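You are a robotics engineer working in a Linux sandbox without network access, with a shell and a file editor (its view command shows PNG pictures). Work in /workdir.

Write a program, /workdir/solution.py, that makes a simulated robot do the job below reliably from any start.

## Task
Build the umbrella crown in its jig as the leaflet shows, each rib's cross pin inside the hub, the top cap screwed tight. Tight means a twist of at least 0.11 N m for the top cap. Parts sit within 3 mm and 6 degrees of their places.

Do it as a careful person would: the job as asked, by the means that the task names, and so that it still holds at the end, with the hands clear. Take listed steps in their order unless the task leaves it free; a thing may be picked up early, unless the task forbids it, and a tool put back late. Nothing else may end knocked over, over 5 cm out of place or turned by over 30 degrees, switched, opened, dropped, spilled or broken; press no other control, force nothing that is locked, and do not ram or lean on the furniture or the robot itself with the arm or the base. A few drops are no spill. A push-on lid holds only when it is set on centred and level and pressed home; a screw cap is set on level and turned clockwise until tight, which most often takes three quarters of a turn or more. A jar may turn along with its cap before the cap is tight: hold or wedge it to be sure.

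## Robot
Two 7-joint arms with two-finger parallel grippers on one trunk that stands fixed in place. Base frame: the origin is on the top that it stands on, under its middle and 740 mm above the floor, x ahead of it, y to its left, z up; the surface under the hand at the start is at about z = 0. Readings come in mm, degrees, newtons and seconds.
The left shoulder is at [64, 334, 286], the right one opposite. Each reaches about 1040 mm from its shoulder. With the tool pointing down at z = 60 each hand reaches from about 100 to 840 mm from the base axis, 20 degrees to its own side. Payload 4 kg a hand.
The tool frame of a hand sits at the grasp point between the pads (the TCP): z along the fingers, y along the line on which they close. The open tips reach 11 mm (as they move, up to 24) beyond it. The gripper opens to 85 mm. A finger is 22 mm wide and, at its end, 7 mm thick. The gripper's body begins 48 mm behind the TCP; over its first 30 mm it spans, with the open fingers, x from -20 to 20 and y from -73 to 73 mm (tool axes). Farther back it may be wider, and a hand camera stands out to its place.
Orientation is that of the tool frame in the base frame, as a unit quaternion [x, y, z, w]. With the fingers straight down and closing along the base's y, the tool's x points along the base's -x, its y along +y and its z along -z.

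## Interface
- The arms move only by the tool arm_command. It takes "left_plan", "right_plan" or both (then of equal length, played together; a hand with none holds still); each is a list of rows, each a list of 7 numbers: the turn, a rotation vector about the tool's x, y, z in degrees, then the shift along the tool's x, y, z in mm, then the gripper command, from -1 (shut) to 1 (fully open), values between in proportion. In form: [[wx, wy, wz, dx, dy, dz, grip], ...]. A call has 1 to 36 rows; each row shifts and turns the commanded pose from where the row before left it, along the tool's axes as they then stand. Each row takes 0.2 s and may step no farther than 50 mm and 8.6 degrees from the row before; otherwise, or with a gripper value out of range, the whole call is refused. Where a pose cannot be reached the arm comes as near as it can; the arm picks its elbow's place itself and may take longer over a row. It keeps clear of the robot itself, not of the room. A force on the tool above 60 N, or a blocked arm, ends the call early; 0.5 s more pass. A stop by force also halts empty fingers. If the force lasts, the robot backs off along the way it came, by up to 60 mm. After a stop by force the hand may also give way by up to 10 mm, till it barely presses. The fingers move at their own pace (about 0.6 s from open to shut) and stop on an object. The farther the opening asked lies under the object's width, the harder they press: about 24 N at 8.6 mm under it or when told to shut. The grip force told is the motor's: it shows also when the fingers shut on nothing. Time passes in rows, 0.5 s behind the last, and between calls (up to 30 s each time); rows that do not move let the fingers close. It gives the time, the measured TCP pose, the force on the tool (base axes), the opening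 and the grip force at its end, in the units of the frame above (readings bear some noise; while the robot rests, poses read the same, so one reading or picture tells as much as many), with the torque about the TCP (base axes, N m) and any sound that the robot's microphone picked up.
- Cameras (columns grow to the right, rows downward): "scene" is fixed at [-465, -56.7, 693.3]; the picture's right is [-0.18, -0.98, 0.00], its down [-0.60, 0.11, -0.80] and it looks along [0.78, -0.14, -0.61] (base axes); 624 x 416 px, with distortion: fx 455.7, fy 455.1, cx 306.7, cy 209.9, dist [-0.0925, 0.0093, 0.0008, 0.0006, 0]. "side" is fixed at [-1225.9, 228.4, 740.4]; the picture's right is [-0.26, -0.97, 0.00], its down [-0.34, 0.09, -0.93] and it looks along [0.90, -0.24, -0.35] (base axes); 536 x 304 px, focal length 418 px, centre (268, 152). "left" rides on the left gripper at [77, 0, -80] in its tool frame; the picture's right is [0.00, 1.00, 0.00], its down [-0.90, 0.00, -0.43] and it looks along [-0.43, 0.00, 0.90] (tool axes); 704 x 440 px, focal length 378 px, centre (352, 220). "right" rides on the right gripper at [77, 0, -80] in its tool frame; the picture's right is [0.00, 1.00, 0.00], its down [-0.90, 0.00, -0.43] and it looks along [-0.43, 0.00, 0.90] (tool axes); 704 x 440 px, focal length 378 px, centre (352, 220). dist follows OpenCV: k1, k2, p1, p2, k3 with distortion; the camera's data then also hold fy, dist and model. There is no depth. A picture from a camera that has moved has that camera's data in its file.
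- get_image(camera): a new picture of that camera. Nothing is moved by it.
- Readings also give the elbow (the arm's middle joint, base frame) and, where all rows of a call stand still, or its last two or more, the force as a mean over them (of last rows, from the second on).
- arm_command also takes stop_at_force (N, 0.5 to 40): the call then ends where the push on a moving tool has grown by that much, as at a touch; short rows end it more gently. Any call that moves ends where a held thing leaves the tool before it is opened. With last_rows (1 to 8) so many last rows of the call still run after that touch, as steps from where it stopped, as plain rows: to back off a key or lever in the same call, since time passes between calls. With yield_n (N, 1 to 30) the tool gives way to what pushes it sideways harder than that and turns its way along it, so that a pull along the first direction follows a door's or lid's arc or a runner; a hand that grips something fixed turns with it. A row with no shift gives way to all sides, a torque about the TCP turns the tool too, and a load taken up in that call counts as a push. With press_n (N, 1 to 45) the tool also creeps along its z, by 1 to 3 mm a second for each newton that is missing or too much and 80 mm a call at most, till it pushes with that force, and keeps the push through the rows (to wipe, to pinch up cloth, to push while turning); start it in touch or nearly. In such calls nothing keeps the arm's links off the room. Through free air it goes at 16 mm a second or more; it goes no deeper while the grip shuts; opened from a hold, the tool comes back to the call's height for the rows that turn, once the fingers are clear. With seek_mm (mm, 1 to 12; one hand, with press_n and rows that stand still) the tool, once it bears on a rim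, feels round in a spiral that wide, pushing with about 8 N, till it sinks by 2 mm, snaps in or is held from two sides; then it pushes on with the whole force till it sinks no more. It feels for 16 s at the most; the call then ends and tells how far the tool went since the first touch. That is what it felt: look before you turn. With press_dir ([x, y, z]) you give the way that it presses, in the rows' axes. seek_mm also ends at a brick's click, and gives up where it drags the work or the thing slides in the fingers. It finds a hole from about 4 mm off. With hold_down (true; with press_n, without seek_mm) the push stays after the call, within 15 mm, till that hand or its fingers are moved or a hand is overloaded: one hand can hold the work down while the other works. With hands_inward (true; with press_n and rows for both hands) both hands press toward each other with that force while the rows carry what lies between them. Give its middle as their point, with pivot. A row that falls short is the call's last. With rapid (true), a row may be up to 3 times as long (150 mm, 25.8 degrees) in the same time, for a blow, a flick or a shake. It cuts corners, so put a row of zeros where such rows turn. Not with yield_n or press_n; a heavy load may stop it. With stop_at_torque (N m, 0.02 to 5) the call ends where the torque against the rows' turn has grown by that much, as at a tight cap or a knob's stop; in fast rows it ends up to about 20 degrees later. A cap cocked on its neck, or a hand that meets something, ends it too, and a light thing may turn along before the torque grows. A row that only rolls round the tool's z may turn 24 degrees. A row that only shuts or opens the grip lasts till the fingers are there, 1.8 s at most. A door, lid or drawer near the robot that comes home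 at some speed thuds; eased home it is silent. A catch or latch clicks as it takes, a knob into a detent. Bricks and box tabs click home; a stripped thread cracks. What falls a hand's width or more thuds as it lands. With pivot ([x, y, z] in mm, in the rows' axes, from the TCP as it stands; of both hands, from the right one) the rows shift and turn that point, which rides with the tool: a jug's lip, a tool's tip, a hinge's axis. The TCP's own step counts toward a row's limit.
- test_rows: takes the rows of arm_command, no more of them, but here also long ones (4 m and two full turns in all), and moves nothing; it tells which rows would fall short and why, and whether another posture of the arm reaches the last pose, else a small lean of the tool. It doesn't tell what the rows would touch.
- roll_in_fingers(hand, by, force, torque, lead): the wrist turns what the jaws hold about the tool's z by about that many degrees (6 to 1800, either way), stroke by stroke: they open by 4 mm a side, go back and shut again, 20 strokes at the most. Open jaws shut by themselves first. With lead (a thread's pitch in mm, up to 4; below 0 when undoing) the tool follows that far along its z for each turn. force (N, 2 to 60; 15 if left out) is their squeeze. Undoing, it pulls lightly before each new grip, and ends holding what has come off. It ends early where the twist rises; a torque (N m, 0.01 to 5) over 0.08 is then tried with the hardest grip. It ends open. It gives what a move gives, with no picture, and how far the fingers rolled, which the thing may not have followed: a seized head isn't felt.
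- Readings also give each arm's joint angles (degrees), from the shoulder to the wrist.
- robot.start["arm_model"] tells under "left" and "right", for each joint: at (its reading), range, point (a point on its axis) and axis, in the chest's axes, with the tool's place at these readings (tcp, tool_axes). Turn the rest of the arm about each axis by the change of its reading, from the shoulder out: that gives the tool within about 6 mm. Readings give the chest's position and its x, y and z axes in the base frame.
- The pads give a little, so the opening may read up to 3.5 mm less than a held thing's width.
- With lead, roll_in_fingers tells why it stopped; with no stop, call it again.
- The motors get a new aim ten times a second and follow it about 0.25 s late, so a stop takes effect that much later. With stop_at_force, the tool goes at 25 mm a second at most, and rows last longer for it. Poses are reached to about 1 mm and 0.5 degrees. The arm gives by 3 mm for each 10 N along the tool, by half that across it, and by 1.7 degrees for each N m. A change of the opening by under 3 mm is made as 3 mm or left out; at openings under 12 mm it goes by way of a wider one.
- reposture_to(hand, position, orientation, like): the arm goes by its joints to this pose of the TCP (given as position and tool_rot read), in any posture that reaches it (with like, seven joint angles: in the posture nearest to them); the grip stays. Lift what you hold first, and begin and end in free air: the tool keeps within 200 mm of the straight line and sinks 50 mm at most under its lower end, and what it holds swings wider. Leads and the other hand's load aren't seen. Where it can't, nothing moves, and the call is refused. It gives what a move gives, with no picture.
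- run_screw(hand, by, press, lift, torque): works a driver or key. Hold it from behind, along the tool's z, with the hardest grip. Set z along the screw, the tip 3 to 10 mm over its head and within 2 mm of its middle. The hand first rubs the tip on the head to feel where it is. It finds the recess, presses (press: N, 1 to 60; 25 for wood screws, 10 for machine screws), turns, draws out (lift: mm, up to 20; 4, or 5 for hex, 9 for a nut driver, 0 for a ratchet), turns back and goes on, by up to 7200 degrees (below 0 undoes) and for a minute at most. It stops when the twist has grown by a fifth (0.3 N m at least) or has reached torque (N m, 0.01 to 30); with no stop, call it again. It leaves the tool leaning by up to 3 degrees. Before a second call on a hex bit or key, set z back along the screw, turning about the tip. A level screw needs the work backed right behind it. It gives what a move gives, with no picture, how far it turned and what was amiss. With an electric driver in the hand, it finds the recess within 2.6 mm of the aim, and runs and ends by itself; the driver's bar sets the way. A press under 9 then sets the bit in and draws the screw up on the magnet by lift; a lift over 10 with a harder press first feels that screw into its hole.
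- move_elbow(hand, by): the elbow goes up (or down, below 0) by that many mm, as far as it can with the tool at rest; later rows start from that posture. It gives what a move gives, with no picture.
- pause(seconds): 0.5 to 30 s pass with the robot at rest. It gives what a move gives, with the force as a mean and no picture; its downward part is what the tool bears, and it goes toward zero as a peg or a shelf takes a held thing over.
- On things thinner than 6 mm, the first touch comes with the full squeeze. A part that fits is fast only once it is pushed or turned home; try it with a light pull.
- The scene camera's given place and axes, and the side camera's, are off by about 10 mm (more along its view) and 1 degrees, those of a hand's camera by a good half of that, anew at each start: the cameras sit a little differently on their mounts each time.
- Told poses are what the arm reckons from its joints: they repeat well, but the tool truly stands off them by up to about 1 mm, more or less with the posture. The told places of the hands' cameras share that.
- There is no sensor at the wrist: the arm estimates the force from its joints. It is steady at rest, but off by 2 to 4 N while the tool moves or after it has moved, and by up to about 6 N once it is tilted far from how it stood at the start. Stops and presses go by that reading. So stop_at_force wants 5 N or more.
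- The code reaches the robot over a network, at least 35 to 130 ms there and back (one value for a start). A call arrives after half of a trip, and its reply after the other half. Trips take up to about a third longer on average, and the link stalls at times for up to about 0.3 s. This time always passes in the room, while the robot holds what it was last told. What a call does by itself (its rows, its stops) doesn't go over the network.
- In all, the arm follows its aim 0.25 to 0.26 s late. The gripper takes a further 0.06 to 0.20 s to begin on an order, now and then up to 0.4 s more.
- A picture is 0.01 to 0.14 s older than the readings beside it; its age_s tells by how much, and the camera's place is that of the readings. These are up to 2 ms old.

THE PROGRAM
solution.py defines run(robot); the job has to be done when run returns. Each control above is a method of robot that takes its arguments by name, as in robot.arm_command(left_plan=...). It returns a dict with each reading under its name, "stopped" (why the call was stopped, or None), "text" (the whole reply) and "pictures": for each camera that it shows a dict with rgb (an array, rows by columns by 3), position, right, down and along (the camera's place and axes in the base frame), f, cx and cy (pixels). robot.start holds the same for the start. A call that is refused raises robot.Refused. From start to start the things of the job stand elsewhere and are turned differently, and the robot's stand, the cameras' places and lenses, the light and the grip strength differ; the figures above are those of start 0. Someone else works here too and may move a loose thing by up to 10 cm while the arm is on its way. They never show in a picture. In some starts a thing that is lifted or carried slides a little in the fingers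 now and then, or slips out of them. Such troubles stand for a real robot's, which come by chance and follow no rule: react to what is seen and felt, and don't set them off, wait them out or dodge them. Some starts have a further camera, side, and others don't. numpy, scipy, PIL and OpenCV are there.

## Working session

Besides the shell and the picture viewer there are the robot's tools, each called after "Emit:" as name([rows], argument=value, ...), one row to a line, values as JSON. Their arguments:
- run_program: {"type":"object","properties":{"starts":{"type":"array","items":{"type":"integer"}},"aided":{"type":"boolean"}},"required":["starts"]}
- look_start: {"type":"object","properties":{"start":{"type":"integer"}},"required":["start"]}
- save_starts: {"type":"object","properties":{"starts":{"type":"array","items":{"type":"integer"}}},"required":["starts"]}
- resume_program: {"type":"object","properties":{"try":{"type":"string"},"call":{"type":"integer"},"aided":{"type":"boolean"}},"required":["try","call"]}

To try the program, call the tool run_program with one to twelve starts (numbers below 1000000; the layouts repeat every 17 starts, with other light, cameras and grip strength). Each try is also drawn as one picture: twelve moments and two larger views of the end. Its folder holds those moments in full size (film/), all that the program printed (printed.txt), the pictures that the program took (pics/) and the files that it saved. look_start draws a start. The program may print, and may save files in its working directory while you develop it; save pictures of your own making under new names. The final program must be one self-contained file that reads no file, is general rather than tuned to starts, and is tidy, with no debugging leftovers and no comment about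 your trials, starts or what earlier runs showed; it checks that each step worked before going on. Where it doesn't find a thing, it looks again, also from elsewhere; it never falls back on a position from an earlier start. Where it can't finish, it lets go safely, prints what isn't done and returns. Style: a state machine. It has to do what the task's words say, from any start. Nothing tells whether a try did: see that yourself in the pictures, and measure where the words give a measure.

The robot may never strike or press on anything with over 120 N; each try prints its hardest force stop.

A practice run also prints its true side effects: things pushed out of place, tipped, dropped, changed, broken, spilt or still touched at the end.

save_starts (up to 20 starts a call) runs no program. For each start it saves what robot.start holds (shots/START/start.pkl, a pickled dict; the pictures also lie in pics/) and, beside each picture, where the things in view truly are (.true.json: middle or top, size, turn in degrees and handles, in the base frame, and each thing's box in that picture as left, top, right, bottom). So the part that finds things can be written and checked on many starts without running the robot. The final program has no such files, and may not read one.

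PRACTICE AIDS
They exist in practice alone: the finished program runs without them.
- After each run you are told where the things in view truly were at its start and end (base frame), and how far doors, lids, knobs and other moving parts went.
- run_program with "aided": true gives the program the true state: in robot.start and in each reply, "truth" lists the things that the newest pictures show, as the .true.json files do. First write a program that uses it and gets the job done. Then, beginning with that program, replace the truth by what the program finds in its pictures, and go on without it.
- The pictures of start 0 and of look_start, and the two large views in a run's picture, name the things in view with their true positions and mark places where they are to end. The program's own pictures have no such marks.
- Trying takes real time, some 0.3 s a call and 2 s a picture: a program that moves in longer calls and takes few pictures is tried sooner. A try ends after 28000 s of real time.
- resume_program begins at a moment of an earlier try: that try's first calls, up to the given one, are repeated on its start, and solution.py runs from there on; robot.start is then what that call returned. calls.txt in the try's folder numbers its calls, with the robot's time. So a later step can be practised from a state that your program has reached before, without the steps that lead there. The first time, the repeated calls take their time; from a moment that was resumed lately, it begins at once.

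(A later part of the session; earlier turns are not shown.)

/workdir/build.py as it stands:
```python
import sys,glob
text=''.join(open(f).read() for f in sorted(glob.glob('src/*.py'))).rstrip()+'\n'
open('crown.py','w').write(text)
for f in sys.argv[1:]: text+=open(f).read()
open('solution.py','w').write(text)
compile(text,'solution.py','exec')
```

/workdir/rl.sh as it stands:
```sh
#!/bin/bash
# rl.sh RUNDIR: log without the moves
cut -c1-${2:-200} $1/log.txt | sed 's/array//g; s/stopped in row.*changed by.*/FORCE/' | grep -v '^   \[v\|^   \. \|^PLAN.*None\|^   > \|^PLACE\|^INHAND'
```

```bash
cd /workdir; ./rl.sh runs/050_start404 170 | grep -v "^REFIND\|^HELD" | head -120
```

```text
STEP washer 0
PLAN False ('right', ([284.12, 167.  ,  37.71]), -10, 4, 27.6, 6, ([ 62.,  39.,   0.,  74.,  -4.,  69., 109.]))
RETREAT [('plate', 0), ('rib', 2), ('rib', 1), ('washer', 0)]
STEP plate 0
PLAN True ('right', ([329.74, 105.29, 137.22]), 0, 0, 32.8, 2, ([ 58.,  31.,   0.,  79.,  -0.,  70., 122.]))
NEAR [ 0.11 -0.14  0.  ] 0 0.55
PLAN True ('right', ([329.85, 105.15, 137.22]), 0, 0, 32.8, 2, ([ 58.,  31.,   0.,  79.,  -0.,  70., 122.]))
NEAR [ 0.17 -0.06  0.  ] 0 0.54
GRIP 17.3 [-0.52 -0.29  0.08]
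PLAN True ('right', ([159.74,  95.29,  28.92]), 15, 0, 32.8, 0, ([ 77.,  25.,   0.,  99.,  -0.,  56., 118.]))
SPOT (([159.38,  95.28,  29.  ]), 0, ([ 77.,  30.,   0., 104.,  -0.,  45., 103.]), 0)
DOWN [-0.38  0.32 -0.  ] FORCE
STEP rib 2
PLAN True ('right', ([284.15, 131.53, 126.34]), -30, 0, 14.7, 0, ([64., 31.,  0., 80., -0., 69., 86.]))
NEAR [ 0.79 -0.99  0.  ] -0.1 0.84
PLAN True ('right', ([284.92, 130.51, 126.34]), -30, 0, 14.7, 0, ([64., 31.,  0., 80., -0., 69., 86.]))
NEAR [-0.22  0.05  0.  ] 0.1 0.8
GRIP 3.6 [ 0.09 -0.18 -0.44]
PLAN True ('right', ([219.74, 233.29,  25.04]), -90, 0, 14.7, 5, ([74., 43.,  0., 65.,  0., 71., 16.]))
SPOT (([219.62, 233.12,  22.9 ]), 0, ([74., 47.,  0., 71., -0., 61., 16.]), 5)
DOWN [-0.22  0.48  1.  ] FORCE
STEP rib 1
PLAN True ('right', ([329.66, 157.89, 126.34]), -90, 0, 14.7, 0, ([61., 37.,  0., 69.,  0., 74., 29.]))
NEAR [  0.04 -19.44   0.  ] -0.3 0.59
PLAN True ('right', ([329.64, 138.45, 126.34]), -90, 0, 14.7, 4, ([60., 35.,  0., 73.,  0., 72., 30.]))
NEAR [ 0.34 19.78  0.  ] -0.4 0.8
PLAN True ('right', ([329.91, 158.23, 126.34]), -91, 0, 14.7, 0, ([61., 37.,  0., 69.,  0., 74., 28.]))
NEAR [-0.16 -1.14  0.  ] 0.1 0.82
GRIP 3.6 [ 0.04  0.01 -0.24]
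PLAN True ('right', ([170.13,  29.29,  25.04]), -30, 0, 14.7, 1, ([ 73.,  18.,   0., 110.,  -0.,  52.,  77.]))
SPOT (([169.99,  29.26,  23.1 ]), 0, ([ 73.,  25.,   0., 116.,  -0.,  39.,  77.]), 1)
TROUBLE the right arm stopped: stopped in row 4 (right hand): the held thing left the tool; the commanded pose is now the measured one
STEP rib 1
SEARCH [160.21  34.83   0.  ] [([161.2, 35.4, -0.1], 0, 0.84, 0.78)] 4
STEP rib 1
STEP washer 0
PLAN False ('right', ([284.12, 167.  ,  37.71]), -10, 4, 27.6, 10, ([ 62.,  39.,   0.,  74.,  -4.,  69., 109.]))
PLAN False ('right', ([284.12, 167.  ,  37.71]), -10, 4, 27.6, 10, ([ 62.,  39.,   0.,  74.,  -4.,  69., 109.]))
NEAR [ 0.45 -0.16  0.  ] 0 0.92
PLAN False ('right', ([284.56, 166.84,  37.71]), -10, 4, 27.6, 5, ([ 62.,  39.,   0.,  74.,  -4.,  69., 109.]))
NEAR [0.18 0.05 0.  ] 0 0.77
GRIP 21.6 [-0.04  0.11  0.29]
PLAN True ('right', ([399.74, -54.71,  25.  ]), -135, 0, 37.6, 2, ([39., 25.,  0., 99., -0., 56.,  6.]))
SPOT (([399.61, -54.32,  26.  ]), 4, ([ 37.,  29.,   0., 107.,  -4.,  40.,  46.]), 1)
DOWN [0.29 0.02 0.  ] FORCE
CHECK rib [-0.02  0.03  0.  ] -0.0 0.67 728
CHECK rib [-0.05  0.23  0.  ] 0.1 0.72 794
CHECK rib [-0.27 -0.23  0.  ] -0.4 0.8 801
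CHECK rib [-0.53 -0.1   0.  ] 0.2 0.82 790
STEP rib 1
PLAN True ('right', ([171.62,  29.38,  25.04]), 150, 0, 14.7, 1, ([  73.,   18.,    0.,  110.,   -0.,   52., -103.]))
NEAR [-0.41  0.42 -0.  ] -0.2 0.92
PLAN True ('right', ([171.18,  29.75,  25.04]), 150, 0, 14.7, 0, ([  73.,   18.,    0.,  110.,   -0.,   52., -103.]))
NEAR [-0.23 -0.29  0.  ] 0.1 0.92
GRIP 3.6 [0.34 0.41 0.36]
SEAT rib [ 0.49  0.71 -0.59] None
CHECK rib [0.28 0.01 0.  ] 0.1 0.91 226
STEP rib 2
PLAN True ('right', ([219.74, 233.29,  25.04]), -90, 0, 14.7, 7, ([74., 43.,  0., 65.,  0., 71., 16.]))
PLAN False ('right', ([219.74, 233.29,  25.04]), -90, 0, 9.7, 7, ([74., 43.,  0., 65.,  0., 71., 16.]))
NEAR [0.27 0.31 0.  ] -0.3 0.93
PLAN True ('right', ([219.94, 233.61,  25.04]), -90, 0, 14.7, 3, ([74., 43.,  0., 65.,  0., 72., 16.]))
PLAN False ('right', ([219.94, 233.61,  25.04]), -90, 0, 9.7, 3, ([74., 43.,  0., 65.,  0., 72., 16.]))
NEAR [-0.42 -0.08  0.  ] 0.1 0.93
GRIP 3.6 [-0.25  0.08 -0.24]
SEAT rib [-0.24  0.54 -0.49] None
CHECK rib [-0.33  0.07  0.  ] -0.0 0.8 237
STEP plate 0
PLAN True ('right', ([159.74,  95.29,  28.92]), -15, 0, 32.8, 0, ([77., 25.,  0., 99., -0., 56., 88.]))
NEAR [-0.22  0.58  0.  ] 0 0.82
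PLAN True ('right', ([159.52,  95.87,  28.92]), -15, 0, 32.8, 0, ([77., 25.,  0., 99., -0., 56., 88.]))
NEAR [-0.43 -0.19  0.  ] 0 0.82
GRIP 16.3 [ 0.21 -0.08  0.18]
SEAT plate [0.38 0.26 0.1 ] FORCE
CHECK plate [-0.06 -0.07  0.  ] 0.0 0.64 226
STEP washer 0
PLAN True ('right', ([399.74, -54.71,  25.  ]), -135, 0, 37.6, 2, ([39., 25.,  0., 99., -0., 56.,  6.]))
NEAR [0.07 0.59 0.  ] 0 0.84
PLAN True ('right', ([399.81, -54.12,  25.  ]), -135, 0, 37.6, 0, ([39., 25.,  0., 99., -0., 56.,  6.]))
NEAR [ 0.01 -0.24  0.  ] 0 0.72
GRIP 22.1 [ 0.27  0.26 -0.2 ]
SEAT washer [0.19 1.81 0.2 ] None
CHECK washer [-0.57  0.08  0.  ] 0.0 0.5 103
STEP cap 0
PLAN True ('left', ([407.75, 276.53,  27.89]), 75, 0, 43.2, 12, ([  9.,  15.,   0., 114.,   0.,  51.,  96.]))
PLAN True ('left', ([407.93, 276.14,  27.89]), 75, 0, 43.2, 0, ([  9.,  15.,   0., 114.,   0.,  51.,  96.]))
NEAR [-0.39  0.15  0.  ] 0 0.64
GRIP 28.1 [0.07 0.22 0.21]
SEAT cap [ 0.28 -0.64  4.1 ] FORCE
ROLL 100.0 False 100.0 [330.1 106.1 155.1] 42.0
ROLL 200.0 False 300.0 [329.2 105.1 145. ] 41.5
ROLL 200.0 False 500.0 [329.4 105.2 145.2] 41.3
ROLL 200.0 False 700.0 [329.1 105.3 144.8] 41.5
ROLL 200.0 False 900.0 [329.3 106.  144.7] 41.3
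ROLL 200.0 False 1100.0 [329.3 105.5 144.7] 41.3
ROLL 200.0 False 1300.0 [329.  105.  145.1] 41.5
ROLL 170.0 True 1470.0 [329.5 105.3 144.8] 41.3
ROLL 18.0 True 1488.0 [329.6 105.4 145.9] 41.5
STRAIGHT 28.1 [-0.1  -0.31  0.08] [-1.5 -0.2  1.1]
END 42.0
```

```bash
cd /workdir && python3 build.py dev/wrap.py && rm -rf src_051 && cp -r src src_051 && python3 names.py | tail -5; awk 'length>120' crown.py | grep -v "log(" | head
```

```text
unused globals ['RIB_HOLDS', 'hub_block', 'run']
unused methods []
stored, never read []
unknown attrs ['__dict__', '_replace', 'cost', 'opening', 'way']
long lines []
```

Emit:
run_program(starts=[408,409,410,411,412,413,414,415,416,417,418,420])

```text
start 408: the program ran to its end; ended at 733 s after 163 calls; force stops 0; side effects: none; picture: runs/051_start408/film.png
truly, at the start (base frame, mm): umbrella shaft middle [264.0, 81.0, 65.0], turned -23.0 degrees; black runner middle [6.0, -86.0, 16.0], turned -57.0 degrees; buffer spring middle [51.0, -170.0, 10.0], turned 46.0 degrees; slotted hub middle [198.0, -73.0, 10.0], turned -38.0 degrees; brass lock plate middle [218.0, 195.0, 5.0], turned 147.0 degrees; red washer middle [137.0, -112.0, 3.0], turned -130.0 degrees; umbrella rib middle [340.0, -332.0, 15.0], turned 53.0 degrees; umbrella rib middle [364.0, -350.0, 15.0], turned 51.0 degrees; umbrella rib middle [387.0, -369.0, 15.0], turned 52.0 degrees; umbrella rib middle [411.0, -387.0, 15.0], turned 54.0 degrees; umbrella rib middle [435.0, -406.0, 15.0], turned 52.0 degrees; umbrella rib middle [458.0, -424.0, 15.0], turned 51.0 degrees; top cap middle [171.0, -5.0, 9.0], turned 116.0 degrees; crown leaflet middle [564.0, -73.0, 133.0], turned -49.0 degrees; rib rest middle [397.0, -381.0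, 6.0], turned -38.0 degrees; shaft stand middle [264.0, 81.0, 13.0], turned -23.0 degrees
truly, at the end (base frame, mm): umbrella shaft middle [336.0, -152.0, 71.0], turned -45.0 degrees; black runner middle [6.0, -86.0, 16.0], turned -57.0 degrees; buffer spring middle [51.0, -170.0, 10.0], turned 46.0 degrees; slotted hub middle [198.0, -73.0, 10.0], turned -38.0 degrees; brass lock plate middle [218.0, 195.0, 5.0], turned 147.0 degrees; red washer middle [137.0, -112.0, 3.0], turned -130.0 degrees; umbrella rib middle [340.0, -332.0, 15.0], turned 53.0 degrees; umbrella rib middle [364.0, -350.0, 15.0], turned 51.0 degrees; umbrella rib middle [387.0, -369.0, 15.0], turned 52.0 degrees; umbrella rib middle [411.0, -387.0, 15.0], turned 54.0 degrees; umbrella rib middle [435.0, -406.0, 15.0], turned 52.0 degrees; umbrella rib middle [458.0, -424.0, 15.0], turned 51.0 degrees; top cap middle [171.0, -5.0, 9.0], turned 116.0 degrees; rib rest middle [397.0, -381.0, 6.0], turned -38.0 degrees
truly, parts that move: white tip turns from 0 (shut) to 90 (open) degrees: -5 at the start, -5 to -5 on the way, -5 at the end; white tip turns from 0 (shut) to 90 (open) degrees: -5 at the start, -5 to -5 on the way, -5 at the end; white tip turns from 0 (shut) to 90 (open) degrees: 8 at the start, 8 to 8 on the way, 8 at the end
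No runner is found that a hand can grip.
Not done: runner, spring, hub, rib, rib, rib, rib, rib, rib, plate, washer, cap

start 409: the program ran to its end; ended at 811 s after 383 calls; force stops 0; side effects: none; picture: runs/051_start409/film.png
truly, at the start (base frame, mm): umbrella shaft middle [238.0, 249.0, 65.0], turned -67.0 degrees; black runner middle [149.0, 498.0, 16.0], turned -35.0 degrees; buffer spring middle [302.0, 296.0, 10.0], turned 147.0 degrees; slotted hub middle [114.0, 7.0, 10.0], turned -20.0 degrees; brass lock plate middle [138.0, 114.0, 5.0], turned 10.0 degrees; red washer middle [383.0, 244.0, 3.0], turned 36.0 degrees; umbrella rib middle [287.0, -65.0, 15.0], turned -36.0 degrees; umbrella rib middle [269.0, -89.0, 15.0], turned -38.0 degrees; umbrella rib middle [252.0, -113.0, 15.0], turned -37.0 degrees; umbrella rib middle [234.0, -137.0, 15.0], turned -35.0 degrees; umbrella rib middle [216.0, -161.0, 15.0], turned -37.0 degrees; umbrella rib middle [198.0, -186.0, 15.0], turned -38.0 degrees; top cap middle [390.0, 404.0, 9.0], turned 112.0 degrees; crown leaflet middle [549.0, 91.0, 133.0], turned -89.0 degrees; rib rest middle [240.0, -123.0, 6.0], turned -127.0 degrees; white tip middle [461.0, 759.0, 15.0], turned to -5.0 degrees (shut 0.0, open 90.0)
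truly, at the end (base frame, mm): umbrella shaft middle [280.0, 105.0, 71.0], turned -88.0 degrees; black runner middle [280.0, 105.0, 50.0], turned -98.0 degrees; buffer spring middle [280.0, 105.0, 76.0], turned 126.0 degrees; slotted hub middle [280.0, 105.0, 98.0], turned -25.0 degrees; brass lock plate middle [281.0, 105.0, 113.0], turned 13.0 degrees; red washer middle [281.0, 105.0, 121.0], turned 32.0 degrees; umbrella rib middle [280.0, 169.0, 106.0], turned 89.0 degrees; umbrella rib middle [281.0, 42.0, 106.0], turned -91.0 degrees; umbrella rib middle [226.0, 73.0, 106.0], turned -151.0 degrees; umbrella rib middle [225.0, 136.0, 106.0], turned 149.0 degrees; umbrella rib middle [335.0, 137.0, 106.0], turned 29.0 degrees; umbrella rib middle [336.0, 73.0, 106.0], turned -31.0 degrees; top cap middle [280.0, 105.0, 132.0], turned 51.0 degrees; shaft stand middle [238.0, 250.0, 13.0], turned -67.0 degrees; crown leaflet middle [549.0, 91.0, 133.0], turned -89.0 degrees; rib rest middle [240.0, -123.0, 6.0], turned -127.0 degrees
truly, parts that move: white tip turns from 0 (shut) to 90 (open) degrees: -5 at the start, -5 to -5 on the way, -5 at the end
The crown is built.

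start 410: the program ran to its end; ended at 835 s after 345 calls; force stops 0; side effects: none; picture: runs/051_start410/film.png
truly, at the start (base frame, mm): umbrella shaft middle [172.0, 19.0, 65.0], turned -48.0 degrees; black runner middle [255.0, 33.0, 16.0], turned -57.0 degrees; buffer spring middle [167.0, 107.0, 10.0], turned -110.0 degrees; slotted hub middle [190.0, -227.0, 10.0], turned 43.0 degrees; brass lock plate middle [197.0, 206.0, 5.0], turned 134.0 degrees; red washer middle [301.0, 135.0, 3.0], turned 75.0 degrees; umbrella rib middle [409.0, -336.0, 15.0], turned 27.0 degrees; umbrella rib middle [422.0, -363.0, 15.0], turned 25.0 degrees; umbrella rib middle [436.0, -389.0, 15.0], turned 26.0 degrees; umbrella rib middle [449.0, -416.0, 15.0], turned 28.0 degrees; umbrella rib middle [462.0, -443.0, 15.0], turned 26.0 degrees; umbrella rib middle [476.0, -470.0, 15.0], turned 25.0 degrees; top cap middle [61.0, -163.0, 9.0], turned -43.0 degrees; rib rest middle [439.0, -405.0, 6.0], turned -64.0 degrees; crown leaflet middle [602.0, -37.0, 133.0], turned -44.0 degrees
truly, at the end (base frame, mm): umbrella shaft middle [336.0, -152.0, 71.0], turned -48.0 degrees; black runner middle [336.0, -152.0, 50.0], turned -60.0 degrees; buffer spring middle [336.0, -152.0, 76.0], turned -108.0 degrees; slotted hub middle [336.0, -152.0, 98.0], turned 16.0 degrees; brass lock plate middle [336.0, -152.0, 113.0], turned 8.0 degrees; red washer middle [335.0, -152.0, 121.0], turned -61.0 degrees; umbrella rib middle [397.0, -136.0, 106.0], turned 15.0 degrees; umbrella rib middle [292.0, -107.0, 106.0], turned 135.0 degrees; umbrella rib middle [275.0, -168.0, 106.0], turned -165.0 degrees; umbrella rib middle [352.0, -91.0, 106.0],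 turned 75.0 degrees; umbrella rib middle [380.0, -197.0, 106.0], turned -45.0 degrees; umbrella rib middle [319.0, -213.0, 106.0], turned -105.0 degrees; top cap middle [336.0, -152.0, 132.0], turned -60.0 degrees; crown leaflet middle [602.0, -37.0, 133.0], turned -44.0 degrees; shaft stand middle [172.0, 19.0, 13.0], turned -48.0 degrees; rib rest middle [439.0, -405.0, 6.0], turned -64.0 degrees
The crown is built.

start 411: the program ran to its end; ended at 750 s after 373 calls; force stops 0; side effects: none; picture: runs/051_start411/film.png
truly, at the start (base frame, mm): umbrella shaft middle [173.0, 291.0, 65.0], turned -71.0 degrees; black runner middle [177.0, 487.0, 16.0], turned -39.0 degrees; buffer spring middle [369.0, 201.0, 10.0], turned 93.0 degrees; slotted hub middle [140.0, 45.0, 10.0], turned 180.0 degrees; brass lock plate middle [266.0, 314.0, 5.0], turned 125.0 degrees; red washer middle [374.0, 414.0, 3.0], turned 37.0 degrees; umbrella rib middle [382.0, -49.0, 15.0], turned -37.0 degrees; umbrella rib middle [364.0, -73.0, 15.0], turned -39.0 degrees; umbrella rib middle [346.0, -97.0, 15.0], turned -38.0 degrees; umbrella rib middle [327.0, -120.0, 15.0], turned -36.0 degrees; umbrella rib middle [309.0, -144.0, 15.0], turned -38.0 degrees; umbrella rib middle [291.0, -168.0, 15.0], turned -39.0 degrees; top cap middle [368.0, 32.0, 9.0], turned 37.0 degrees; rib rest middle [334.0, -106.0, 6.0], turned -128.0 degrees; crown leaflet middle [523.0, 239.0, 133.0], turned -91.0 degrees; shaft stand middle [173.0, 291.0, 13.0], turned -71.0 degrees
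truly, at the end (base frame, mm): umbrella shaft middle [230.0, 155.0, 71.0], turned -92.0 degrees; black runner middle [230.0, 155.0, 50.0], turned -96.0 degrees; buffer spring middle [230.0, 155.0, 76.0], turned 97.0 degrees; slotted hub middle [230.0, 155.0, 98.0], turned 150.0 degrees; brass lock plate middle [230.0, 155.0, 113.0], turned 125.0 degrees; umbrella rib middle [285.0, 186.0, 106.0], turned 30.0 degrees; umbrella rib middle [230.0, 218.0, 106.0], turned 90.0 degrees; umbrella rib middle [176.0, 187.0, 106.0], turned 150.0 degrees; umbrella rib middle [175.0, 124.0, 106.0], turned -150.0 degrees; umbrella rib middle [230.0, 91.0, 106.0], turned -90.0 degrees; umbrella rib middle [285.0, 123.0, 106.0], turned -30.0 degrees; top cap middle [230.0, 155.0, 132.0], turned 1.0 degrees; shaft stand middle [173.0, 291.0, 13.0], turned -71.0 degrees; crown leaflet middle [523.0, 239.0, 133.0], turned -91.0 degrees; rib rest middle [334.0, -106.0, 6.0], turned -128.0 degrees
The crown is built.

start 412: the program ran to its end; ended at 1062 s after 459 calls; force stops 0; side effects: none; picture: runs/051_start412/film.png
truly, at the start (base frame, mm): umbrella shaft middle [281.0, 287.0, 65.0], turned -86.0 degrees; black runner middle [339.0, 516.0, 16.0], turned -177.0 degrees; buffer spring middle [357.0, 300.0, 10.0], turned 93.0 degrees; slotted hub middle [178.0, 180.0, 10.0], turned 55.0 degrees; brass lock plate middle [415.0, 263.0, 5.0], turned -26.0 degrees; red washer middle [143.0, 504.0, 3.0], turned 95.0 degrees; umbrella rib middle [308.0, -115.0, 15.0], turned -26.0 degrees; umbrella rib middle [294.0, -142.0, 15.0], turned -28.0 degrees; umbrella rib middle [281.0, -168.0, 15.0], turned -27.0 degrees; umbrella rib middle [267.0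, -195.0, 15.0], turned -26.0 degrees; umbrella rib middle [253.0, -222.0, 15.0], turned -27.0 degrees; umbrella rib middle [239.0, -248.0, 15.0], turned -28.0 degrees; top cap middle [289.0, 394.0, 9.0], turned -153.0 degrees; crown leaflet middle [567.0, 28.0, 133.0], turned -88.0 degrees; shaft stand middle [281.0, 287.0, 13.0], turned -86.0 degrees; rib rest middle [270.0, -180.0, 6.0], turned -117.0 degrees
truly, at the end (base frame, mm): umbrella shaft middle [330.0, 105.0, 71.0], turned -92.0 degrees; black runner middle [330.0, 105.0, 50.0], turned 139.0 degrees; buffer spring middle [330.0, 105.0, 76.0], turned 72.0 degrees; slotted hub middle [330.0, 105.0, 98.0], turned 31.0 degrees; brass lock plate middle [330.0, 105.0, 113.0], turned -24.0 degrees; red washer middle [329.0, 105.0, 121.0], turned 12.0 degrees; umbrella rib middle [384.0, 136.0, 106.0], turned 30.0 degrees; umbrella rib middle [274.0, 73.0, 106.0], turned -150.0 degrees; umbrella rib middle [275.0, 137.0, 106.0], turned 149.0 degrees; umbrella rib middle [330.0, 168.0, 106.0], turned 89.0 degrees; umbrella rib middle [384.0, 73.0, 106.0], turned -30.0 degrees; umbrella rib middle [330.0, 41.0, 106.0], turned -90.0 degrees; top cap middle [330.0, 105.0, 132.0], turned -4.0 degrees; crown leaflet middle [567.0, 28.0, 133.0], turned -88.0 degrees; shaft stand middle [281.0, 287.0, 13.0], turned -86.0 degrees; rib rest middle [270.0, -180.0, 6.0], turned -117.0 degrees
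The crown is built.

start 413: the program ran to its end; ended at 1002 s after 438 calls; force stops 0; side effects: none; picture: runs/051_start413/film.png
truly, at the start (base frame, mm): umbrella shaft middle [287.0, 300.0, 65.0], turned -112.0 degrees; black runner middle [219.0, 469.0, 16.0], turned 92.0 degrees; buffer spring middle [343.0, 228.0, 10.0], turned 11.0 degrees; slotted hub middle [395.0, 354.0, 10.0], turned 34.0 degrees; brass lock plate middle [175.0, 392.0, 5.0], turned -96.0 degrees; red washer middle [258.0, 230.0, 3.0], turned 129.0 degrees; umbrella rib middle [132.0, -104.0, 15.0], turned 30.0 degrees; umbrella rib middle [146.0, -131.0, 15.0], turned 28.0 degrees; umbrella rib middle [160.0, -157.0, 15.0], turned 29.0 degrees; umbrella rib middle [175.0, -183.0, 15.0], turned 30.0 degrees; umbrella rib middle [189.0, -210.0, 15.0], turned 29.0 degrees; umbrella rib middle [203.0, -236.0, 15.0], turned 28.0 degrees; top cap middle [118.0, 147.0, 9.0], turned 56.0 degrees; crown leaflet middle [504.0, 94.0, 133.0], turned -92.0 degrees; shaft stand middle [287.0, 300.0, 13.0], turned -112.0 degrees
truly, at the end (base frame, mm): umbrella shaft middle [280.0, 105.0, 71.0], turned -93.0 degrees; black runner middle [280.0, 105.0, 50.0], turned 5.0 degrees; buffer spring middle [280.0, 105.0, 76.0], turned 20.0 degrees; slotted hub middle [280.0, 105.0, 98.0], turned -30.0 degrees; brass lock plate middle [280.0, 105.0, 113.0], turned -114.0 degrees; red washer middle [280.0, 106.0, 121.0], turned 147.0 degrees; umbrella rib middle [335.0, 136.0, 106.0], turned 30.0 degrees; umbrella rib middle [334.0, 73.0, 106.0], turned -30.0 degrees; umbrella rib middle [280.0, 168.0, 106.0], turned 90.0 degrees; umbrella rib middle [225.0, 137.0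, 106.0], turned 150.0 degrees; umbrella rib middle [280.0, 42.0, 106.0], turned -90.0 degrees; umbrella rib middle [225.0, 74.0, 106.0], turned -150.0 degrees; top cap middle [280.0, 105.0, 132.0], turned 23.0 degrees; crown leaflet middle [504.0, 94.0, 133.0], turned -92.0 degrees; shaft stand middle [287.0, 300.0, 13.0], turned -112.0 degrees; rib rest middle [164.0, -172.0, 6.0], turned -61.0 degrees
The crown is built.

start 414: the program ran to its end; ended at 776 s after 363 calls; force stops 0; side effects: none; picture: runs/051_start414/film.png
truly, at the start (base frame, mm): umbrella shaft middle [293.0, 408.0, 65.0], turned -125.0 degrees; black runner middle [413.0, 378.0, 16.0], turned -159.0 degrees; buffer spring middle [354.0, 339.0, 10.0], turned 27.0 degrees; slotted hub middle [418.0, 524.0, 10.0], turned -55.0 degrees; brass lock plate middle [524.0, 450.0, 5.0], turned -114.0 degrees; red washer middle [203.0, 354.0, 3.0], turned -109.0 degrees; umbrella rib middle [218.0, 20.0, 15.0], turned -14.0 degrees; umbrella rib middle [210.0, -9.0, 15.0], turned -16.0 degrees; umbrella rib middle [202.0, -38.0, 15.0], turned -15.0 degrees; umbrella rib middle [194.0, -67.0, 15.0], turned -14.0 degrees; umbrella rib middle [186.0, -96.0, 15.0], turned -15.0 degrees; umbrella rib middle [178.0, -125.0, 15.0], turned -16.0 degrees; top cap middle [394.0, 457.0, 9.0], turned -12.0 degrees; crown leaflet middle [612.0, 135.0, 133.0], turned -85.0 degrees; shaft stand middle [293.0, 408.0, 13.0], turned -125.0 degrees; rib rest middle [194.0, -51.0, 6.0], turned -105.0 degrees
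truly, at the end (base frame, mm): umbrella shaft middle [330.0, 155.0, 71.0], turned -154.0 degrees; black runner middle [330.0, 155.0, 50.0], turned -177.0 degrees; buffer spring middle [330.0, 155.0, 76.0], turned 12.0 degrees; slotted hub middle [330.0, 155.0, 98.0], turned -91.0 degrees; brass lock plate middle [330.0, 155.0, 113.0], turned -129.0 degrees; red washer middle [330.0, 155.0, 121.0], turned -155.0 degrees; umbrella rib middle [384.0, 123.0, 106.0], turned -30.0 degrees; umbrella rib middle [276.0, 187.0, 106.0], turned 150.0 degrees; umbrella rib middle [330.0, 218.0, 106.0], turned 90.0 degrees; umbrella rib middle [385.0, 186.0, 106.0], turned 30.0 degrees; umbrella rib middle [275.0, 124.0, 106.0], turned -150.0 degrees; umbrella rib middle [330.0, 92.0, 106.0], turned -90.0 degrees; top cap middle [330.0, 155.0, 132.0], turned -81.0 degrees; crown leaflet middle [612.0, 135.0, 133.0], turned -85.0 degrees; rib rest middle [194.0, -51.0, 6.0], turned -105.0 degrees; shaft stand middle [293.0, 408.0, 13.0], turned -125.0 degrees
truly, parts that move: white tip turns from 0 (shut) to 90 (open) degrees: -5 at the start, -5 to -5 on the way, -5 at the end
The crown is built.

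start 415: the program ran to its end; ended at 1238 s after 491 calls; force stops 0; side effects: none; picture: runs/051_start415/film.png
truly, at the start (base frame, mm): umbrella shaft middle [336.0, 318.0, 65.0], turned -86.0 degrees; black runner middle [47.0, 454.0, 16.0], turned -167.0 degrees; buffer spring middle [445.0, 203.0, 10.0], turned -53.0 degrees; slotted hub middle [487.0, 338.0, 10.0], turned -115.0 degrees; brass lock plate middle [325.0, 226.0, 5.0], turned -165.0 degrees; red washer middle [128.0, 204.0, 3.0], turned 48.0 degrees; umbrella rib middle [244.0, -51.0, 15.0], turned -14.0 degrees; umbrella rib middle [236.0, -80.0, 15.0], turned -16.0 degrees; umbrella rib middle [228.0, -109.0, 15.0], turned -15.0 degrees; umbrella rib middle [220.0, -138.0, 15.0], turned -14.0 degrees; umbrella rib middle [212.0, -167.0, 15.0], turned -15.0 degrees; umbrella rib middle [204.0, -196.0, 15.0], turned -16.0 degrees; top cap middle [145.0, 77.0, 9.0], turned -170.0 degrees; crown leaflet middle [576.0, 75.0, 133.0], turned -89.0 degrees; rib rest middle [220.0, -122.0, 6.0], turned -105.0 degrees; shaft stand middle [336.0, 318.0, 13.0], turned -86.0 degrees
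truly, at the end (base frame, mm): umbrella shaft middle [280.0, 105.0, 71.0], turned -93.0 degrees; black runner middle [280.0, 105.0, 50.0], turned 76.0 degrees; buffer spring middle [280.0, 105.0, 76.0], turned -53.0 degrees; slotted hub middle [280.0, 105.0, 98.0], turned -151.0 degrees; brass lock plate middle [280.0, 105.0, 113.0], turned -166.0 degrees; red washer middle [280.0, 105.0, 121.0], turned 78.0 degrees; umbrella rib middle [335.0, 136.0, 106.0], turned 30.0 degrees; umbrella rib middle [334.0, 73.0, 106.0], turned -30.0 degrees; umbrella rib middle [280.0, 42.0, 106.0], turned -90.0 degrees; umbrella rib middle [225.0, 137.0, 106.0], turned 150.0 degrees; umbrella rib middle [280.0, 168.0, 106.0], turned 90.0 degrees; umbrella rib middle [225.0, 74.0, 106.0], turned -150.0 degrees; top cap middle [280.0, 105.0, 132.0], turned -174.0 degrees; shaft stand middle [336.0, 318.0, 13.0], turned -86.0 degrees; crown leaflet middle [576.0, 75.0, 133.0], turned -89.0 degrees; rib rest middle [220.0, -122.0, 6.0], turned -105.0 degrees
The crown is built.

start 416: the program ran to its end; ended at 768 s after 363 calls; force stops 0; side effects: none; picture: runs/051_start416/film.png
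truly, at the start (base frame, mm): umbrella shaft middle [359.0, 304.0, 65.0], turned -82.0 degrees; black runner middle [153.0, 304.0, 16.0], turned -23.0 degrees; buffer spring middle [136.0, 195.0, 10.0], turned -27.0 degrees; slotted hub middle [181.0, 53.0, 10.0], turned -117.0 degrees; brass lock plate middle [193.0, 584.0, 5.0], turned -13.0 degrees; red washer middle [433.0, 526.0, 3.0], turned 65.0 degrees; umbrella rib middle [270.0, -14.0, 15.0], turned 11.0 degrees; umbrella rib middle [275.0, -44.0, 15.0], turned 9.0 degrees; umbrella rib middle [280.0, -73.0, 15.0], turned 10.0 degrees; umbrella rib middle [285.0, -103.0, 15.0], turned 11.0 degrees; umbrella rib middle [290.0, -132.0, 15.0], turned 10.0 degrees; umbrella rib middle [295.0, -162.0, 15.0], turned 9.0 degrees; top cap middle [336.0, 407.0, 9.0], turned -158.0 degrees; crown leaflet middle [532.0, 175.0, 133.0], turned -90.0 degrees; rib rest middle [279.0, -88.0, 6.0], turned -80.0 degrees; shaft stand middle [359.0, 304.0, 13.0], turned -82.0 degrees
truly, at the end (base frame, mm): umbrella shaft middle [280.0, 155.0, 71.0], turned -92.0 degrees; black runner middle [280.0, 155.0, 50.0], turned 23.0 degrees; buffer spring middle [280.0, 155.0, 76.0], turned -25.0 degrees; slotted hub middle [280.0, 155.0, 98.0], turned -89.0 degrees; brass lock plate middle [280.0, 155.0, 113.0], turned -87.0 degrees; red washer middle [280.0, 155.0, 121.0], turned 37.0 degrees; umbrella rib middle [336.0, 123.0, 106.0], turned -30.0 degrees; umbrella rib middle [280.0, 91.0, 106.0], turned -90.0 degrees; umbrella rib middle [335.0, 187.0, 106.0], turned 30.0 degrees; umbrella rib middle [280.0, 218.0, 106.0], turned 90.0 degrees; umbrella rib middle [226.0, 187.0, 106.0], turned 150.0 degrees; umbrella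 rib middle [226.0, 123.0, 106.0], turned -151.0 degrees; top cap middle [280.0, 155.0, 132.0], turned 152.0 degrees; crown leaflet middle [532.0, 175.0, 133.0], turned -90.0 degrees; shaft stand middle [359.0, 304.0, 13.0], turned -82.0 degrees; rib rest middle [279.0, -88.0, 6.0], turned -80.0 degrees
The crown is built.

start 417: the program ran to its end; ended at 935 s after 427 calls; force stops 0; side effects: none; picture: runs/051_start417/film.png
truly, at the start (base frame, mm): umbrella shaft middle [292.0, 297.0, 65.0], turned -124.0 degrees; black runner middle [210.0, 390.0, 16.0], turned -103.0 degrees; buffer spring middle [373.0, 455.0, 10.0], turned 134.0 degrees; slotted hub middle [196.0, 170.0, 10.0], turned -29.0 degrees; brass lock plate middle [455.0, 133.0, 5.0], turned 145.0 degrees; red washer middle [350.0, 542.0, 3.0], turned -74.0 degrees; umbrella rib middle [277.0, -67.0, 15.0], turned 31.0 degrees; umbrella rib middle [292.0, -93.0, 15.0], turned 29.0 degrees; umbrella rib middle [307.0, -119.0, 15.0], turned 30.0 degrees; umbrella rib middle [322.0, -145.0, 15.0], turned 32.0 degrees; umbrella rib middle [337.0, -171.0, 15.0], turned 30.0 degrees; umbrella rib middle [352.0, -197.0, 15.0], turned 29.0 degrees; top cap middle [207.0, 308.0, 9.0], turned 50.0 degrees; rib rest middle [311.0, -134.0, 6.0], turned -60.0 degrees; crown leaflet middle [617.0, 74.0, 133.0], turned -86.0 degrees; shaft stand middle [292.0, 297.0, 13.0], turned -124.0 degrees
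truly, at the end (base frame, mm): umbrella shaft middle [330.0, 105.0, 71.0], turned -153.0 degrees; black runner middle [330.0, 105.0, 50.0], turned -166.0 degrees; slotted hub middle [330.0, 105.0, 98.0], turned -30.0 degrees; brass lock plate middle [331.0, 105.0, 113.0], turned -131.0 degrees; umbrella rib middle [386.0, 72.0, 106.0], turned -30.0 degrees; umbrella rib middle [385.0, 136.0, 106.0], turned 30.0 degrees; umbrella rib middle [330.0, 168.0, 106.0], turned 90.0 degrees; umbrella rib middle [276.0, 137.0, 106.0], turned 150.0 degrees; umbrella rib middle [276.0, 74.0, 106.0], turned -150.0 degrees; umbrella rib middle [330.0, 42.0, 106.0], turned -90.0 degrees; top cap middle [330.0, 105.0, 132.0], turned 10.0 degrees; shaft stand middle [292.0, 297.0, 13.0], turned -124.0 degrees; crown leaflet middle [617.0, 74.0, 133.0], turned -86.0 degrees; rib rest middle [311.0, -134.0, 6.0], turned -60.0 degrees
The crown is built.

start 418: the program ran to its end; ended at 866 s after 408 calls; force stops 0; side effects: none; picture: runs/051_start418/film.png
truly, at the start (base frame, mm): umbrella shaft middle [266.0, 317.0, 65.0], turned -124.0 degrees; black runner middle [421.0, 508.0, 16.0], turned -153.0 degrees; buffer spring middle [92.0, 406.0, 10.0], turned -75.0 degrees; slotted hub middle [375.0, 208.0, 10.0], turned 115.0 degrees; brass lock plate middle [177.0, 332.0, 5.0], turned 137.0 degrees; red washer middle [511.0, 383.0, 3.0], turned -137.0 degrees; umbrella rib middle [330.0, -71.0, 15.0], turned -23.0 degrees; umbrella rib middle [318.0, -98.0, 15.0], turned -25.0 degrees; umbrella rib middle [305.0, -125.0, 15.0], turned -24.0 degrees; umbrella rib middle [293.0, -153.0, 15.0], turned -23.0 degrees; umbrella rib middle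 [281.0, -180.0, 15.0], turned -24.0 degrees; umbrella rib middle [268.0, -208.0, 15.0], turned -25.0 degrees; top cap middle [350.0, 386.0, 9.0], turned -20.0 degrees; crown leaflet middle [550.0, 117.0, 133.0], turned -92.0 degrees; rib rest middle [296.0, -138.0, 6.0], turned -114.0 degrees; shaft stand middle [266.0, 317.0, 13.0], turned -124.0 degrees
truly, at the end (base frame, mm): umbrella shaft middle [280.0, 105.0, 71.0], turned -153.0 degrees; black runner middle [280.0, 105.0, 50.0], turned 165.0 degrees; buffer spring middle [280.0, 105.0, 76.0], turned -75.0 degrees; slotted hub middle [280.0, 105.0, 98.0], turned 89.0 degrees; brass lock plate middle [280.0, 105.0, 113.0], turned 128.0 degrees; red washer middle [280.0, 105.0, 121.0], turned -152.0 degrees; umbrella rib middle [335.0, 136.0, 106.0], turned 30.0 degrees; umbrella rib middle [280.0, 168.0, 106.0], turned 90.0 degrees; umbrella rib middle [226.0, 137.0, 106.0], turned 150.0 degrees; umbrella rib middle [335.0, 73.0, 106.0], turned -30.0 degrees; umbrella rib middle [280.0, 42.0, 106.0], turned -90.0 degrees; umbrella rib middle [225.0, 74.0, 106.0], turned -150.0 degrees; top cap middle [280.0, 105.0, 132.0], turned -86.0 degrees; crown leaflet middle [550.0, 117.0, 133.0], turned -92.0 degrees; shaft stand middle [266.0, 317.0, 13.0], turned -124.0 degrees; rib rest middle [296.0, -138.0, 6.0], turned -114.0 degrees
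truly, parts that move: white tip turns from 0 (shut) to 90 (open) degrees: -5 at the start, -5 to -5 on the way, -5 at the end
The crown is built.

start 420: the program ran to its end; ended at 1883 s after 657 calls; force stops 0; side effects: none; picture: runs/051_start420/film.png
truly, at the start (base frame, mm): umbrella shaft middle [359.0, 249.0, 65.0], turned -111.0 degrees; black runner middle [293.0, 235.0, 16.0], turned 69.0 degrees; buffer spring middle [260.0, 304.0, 10.0], turned -104.0 degrees; slotted hub middle [235.0, 1.0, 10.0], turned 34.0 degrees; brass lock plate middle [438.0, 238.0, 5.0], turned -68.0 degrees; red washer middle [88.0, 87.0, 3.0], turned 7.0 degrees; umbrella rib middle [280.0, -87.0, 15.0], turned -19.0 degrees; umbrella rib middle [270.0, -115.0, 15.0], turned -21.0 degrees; umbrella rib middle [260.0, -143.0, 15.0], turned -20.0 degrees; umbrella rib middle [250.0, -171.0, 15.0], turned -18.0 degrees; umbrella rib middle [239.0, -199.0, 15.0], turned -20.0 degrees; umbrella rib middle [229.0, -228.0, 15.0], turned -21.0 degrees; top cap middle [324.0, 423.0, 9.0], turned 124.0 degrees; crown leaflet middle [604.0, 133.0, 133.0], turned -85.0 degrees; shaft stand middle [359.0, 249.0, 13.0], turned -111.0 degrees; rib rest middle [251.0, -156.0, 6.0], turned -110.0 degrees
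truly, at the end (base frame, mm): umbrella shaft middle [330.0, 105.0, 71.0], turned -90.0 degrees; black runner middle [330.0, 105.0, 50.0], turned 86.0 degrees; buffer spring middle [331.0, 105.0, 76.0], turned -114.0 degrees; slotted hub middle [330.0, 105.0, 98.0], turned 33.0 degrees; brass lock plate middle [330.0, 105.0, 113.0], turned -66.0 degrees; red washer middle [330.0, 105.0, 121.0], turned -5.0 degrees; umbrella rib middle [386.0, 137.0, 106.0], turned 30.0 degrees; umbrella rib middle [331.0, 41.0, 106.0], turned -91.0 degrees; umbrella rib middle [386.0, 73.0, 106.0], turned -30.0 degrees; umbrella rib middle [330.0, 168.0, 106.0], turned 90.0 degrees; umbrella rib middle [276.0, 136.0, 106.0], turned 149.0 degrees; umbrella rib middle [276.0, 73.0, 106.0], turned -151.0 degrees; top cap middle [331.0, 105.0, 132.0], turned 65.0 degrees; shaft stand middle [359.0, 249.0, 13.0], turned -111.0 degrees; crown leaflet middle [604.0, 133.0, 133.0], turned -85.0 degrees; rib rest middle [250.0, -157.0, 6.0], turned -110.0 degrees
The crown is built.
```

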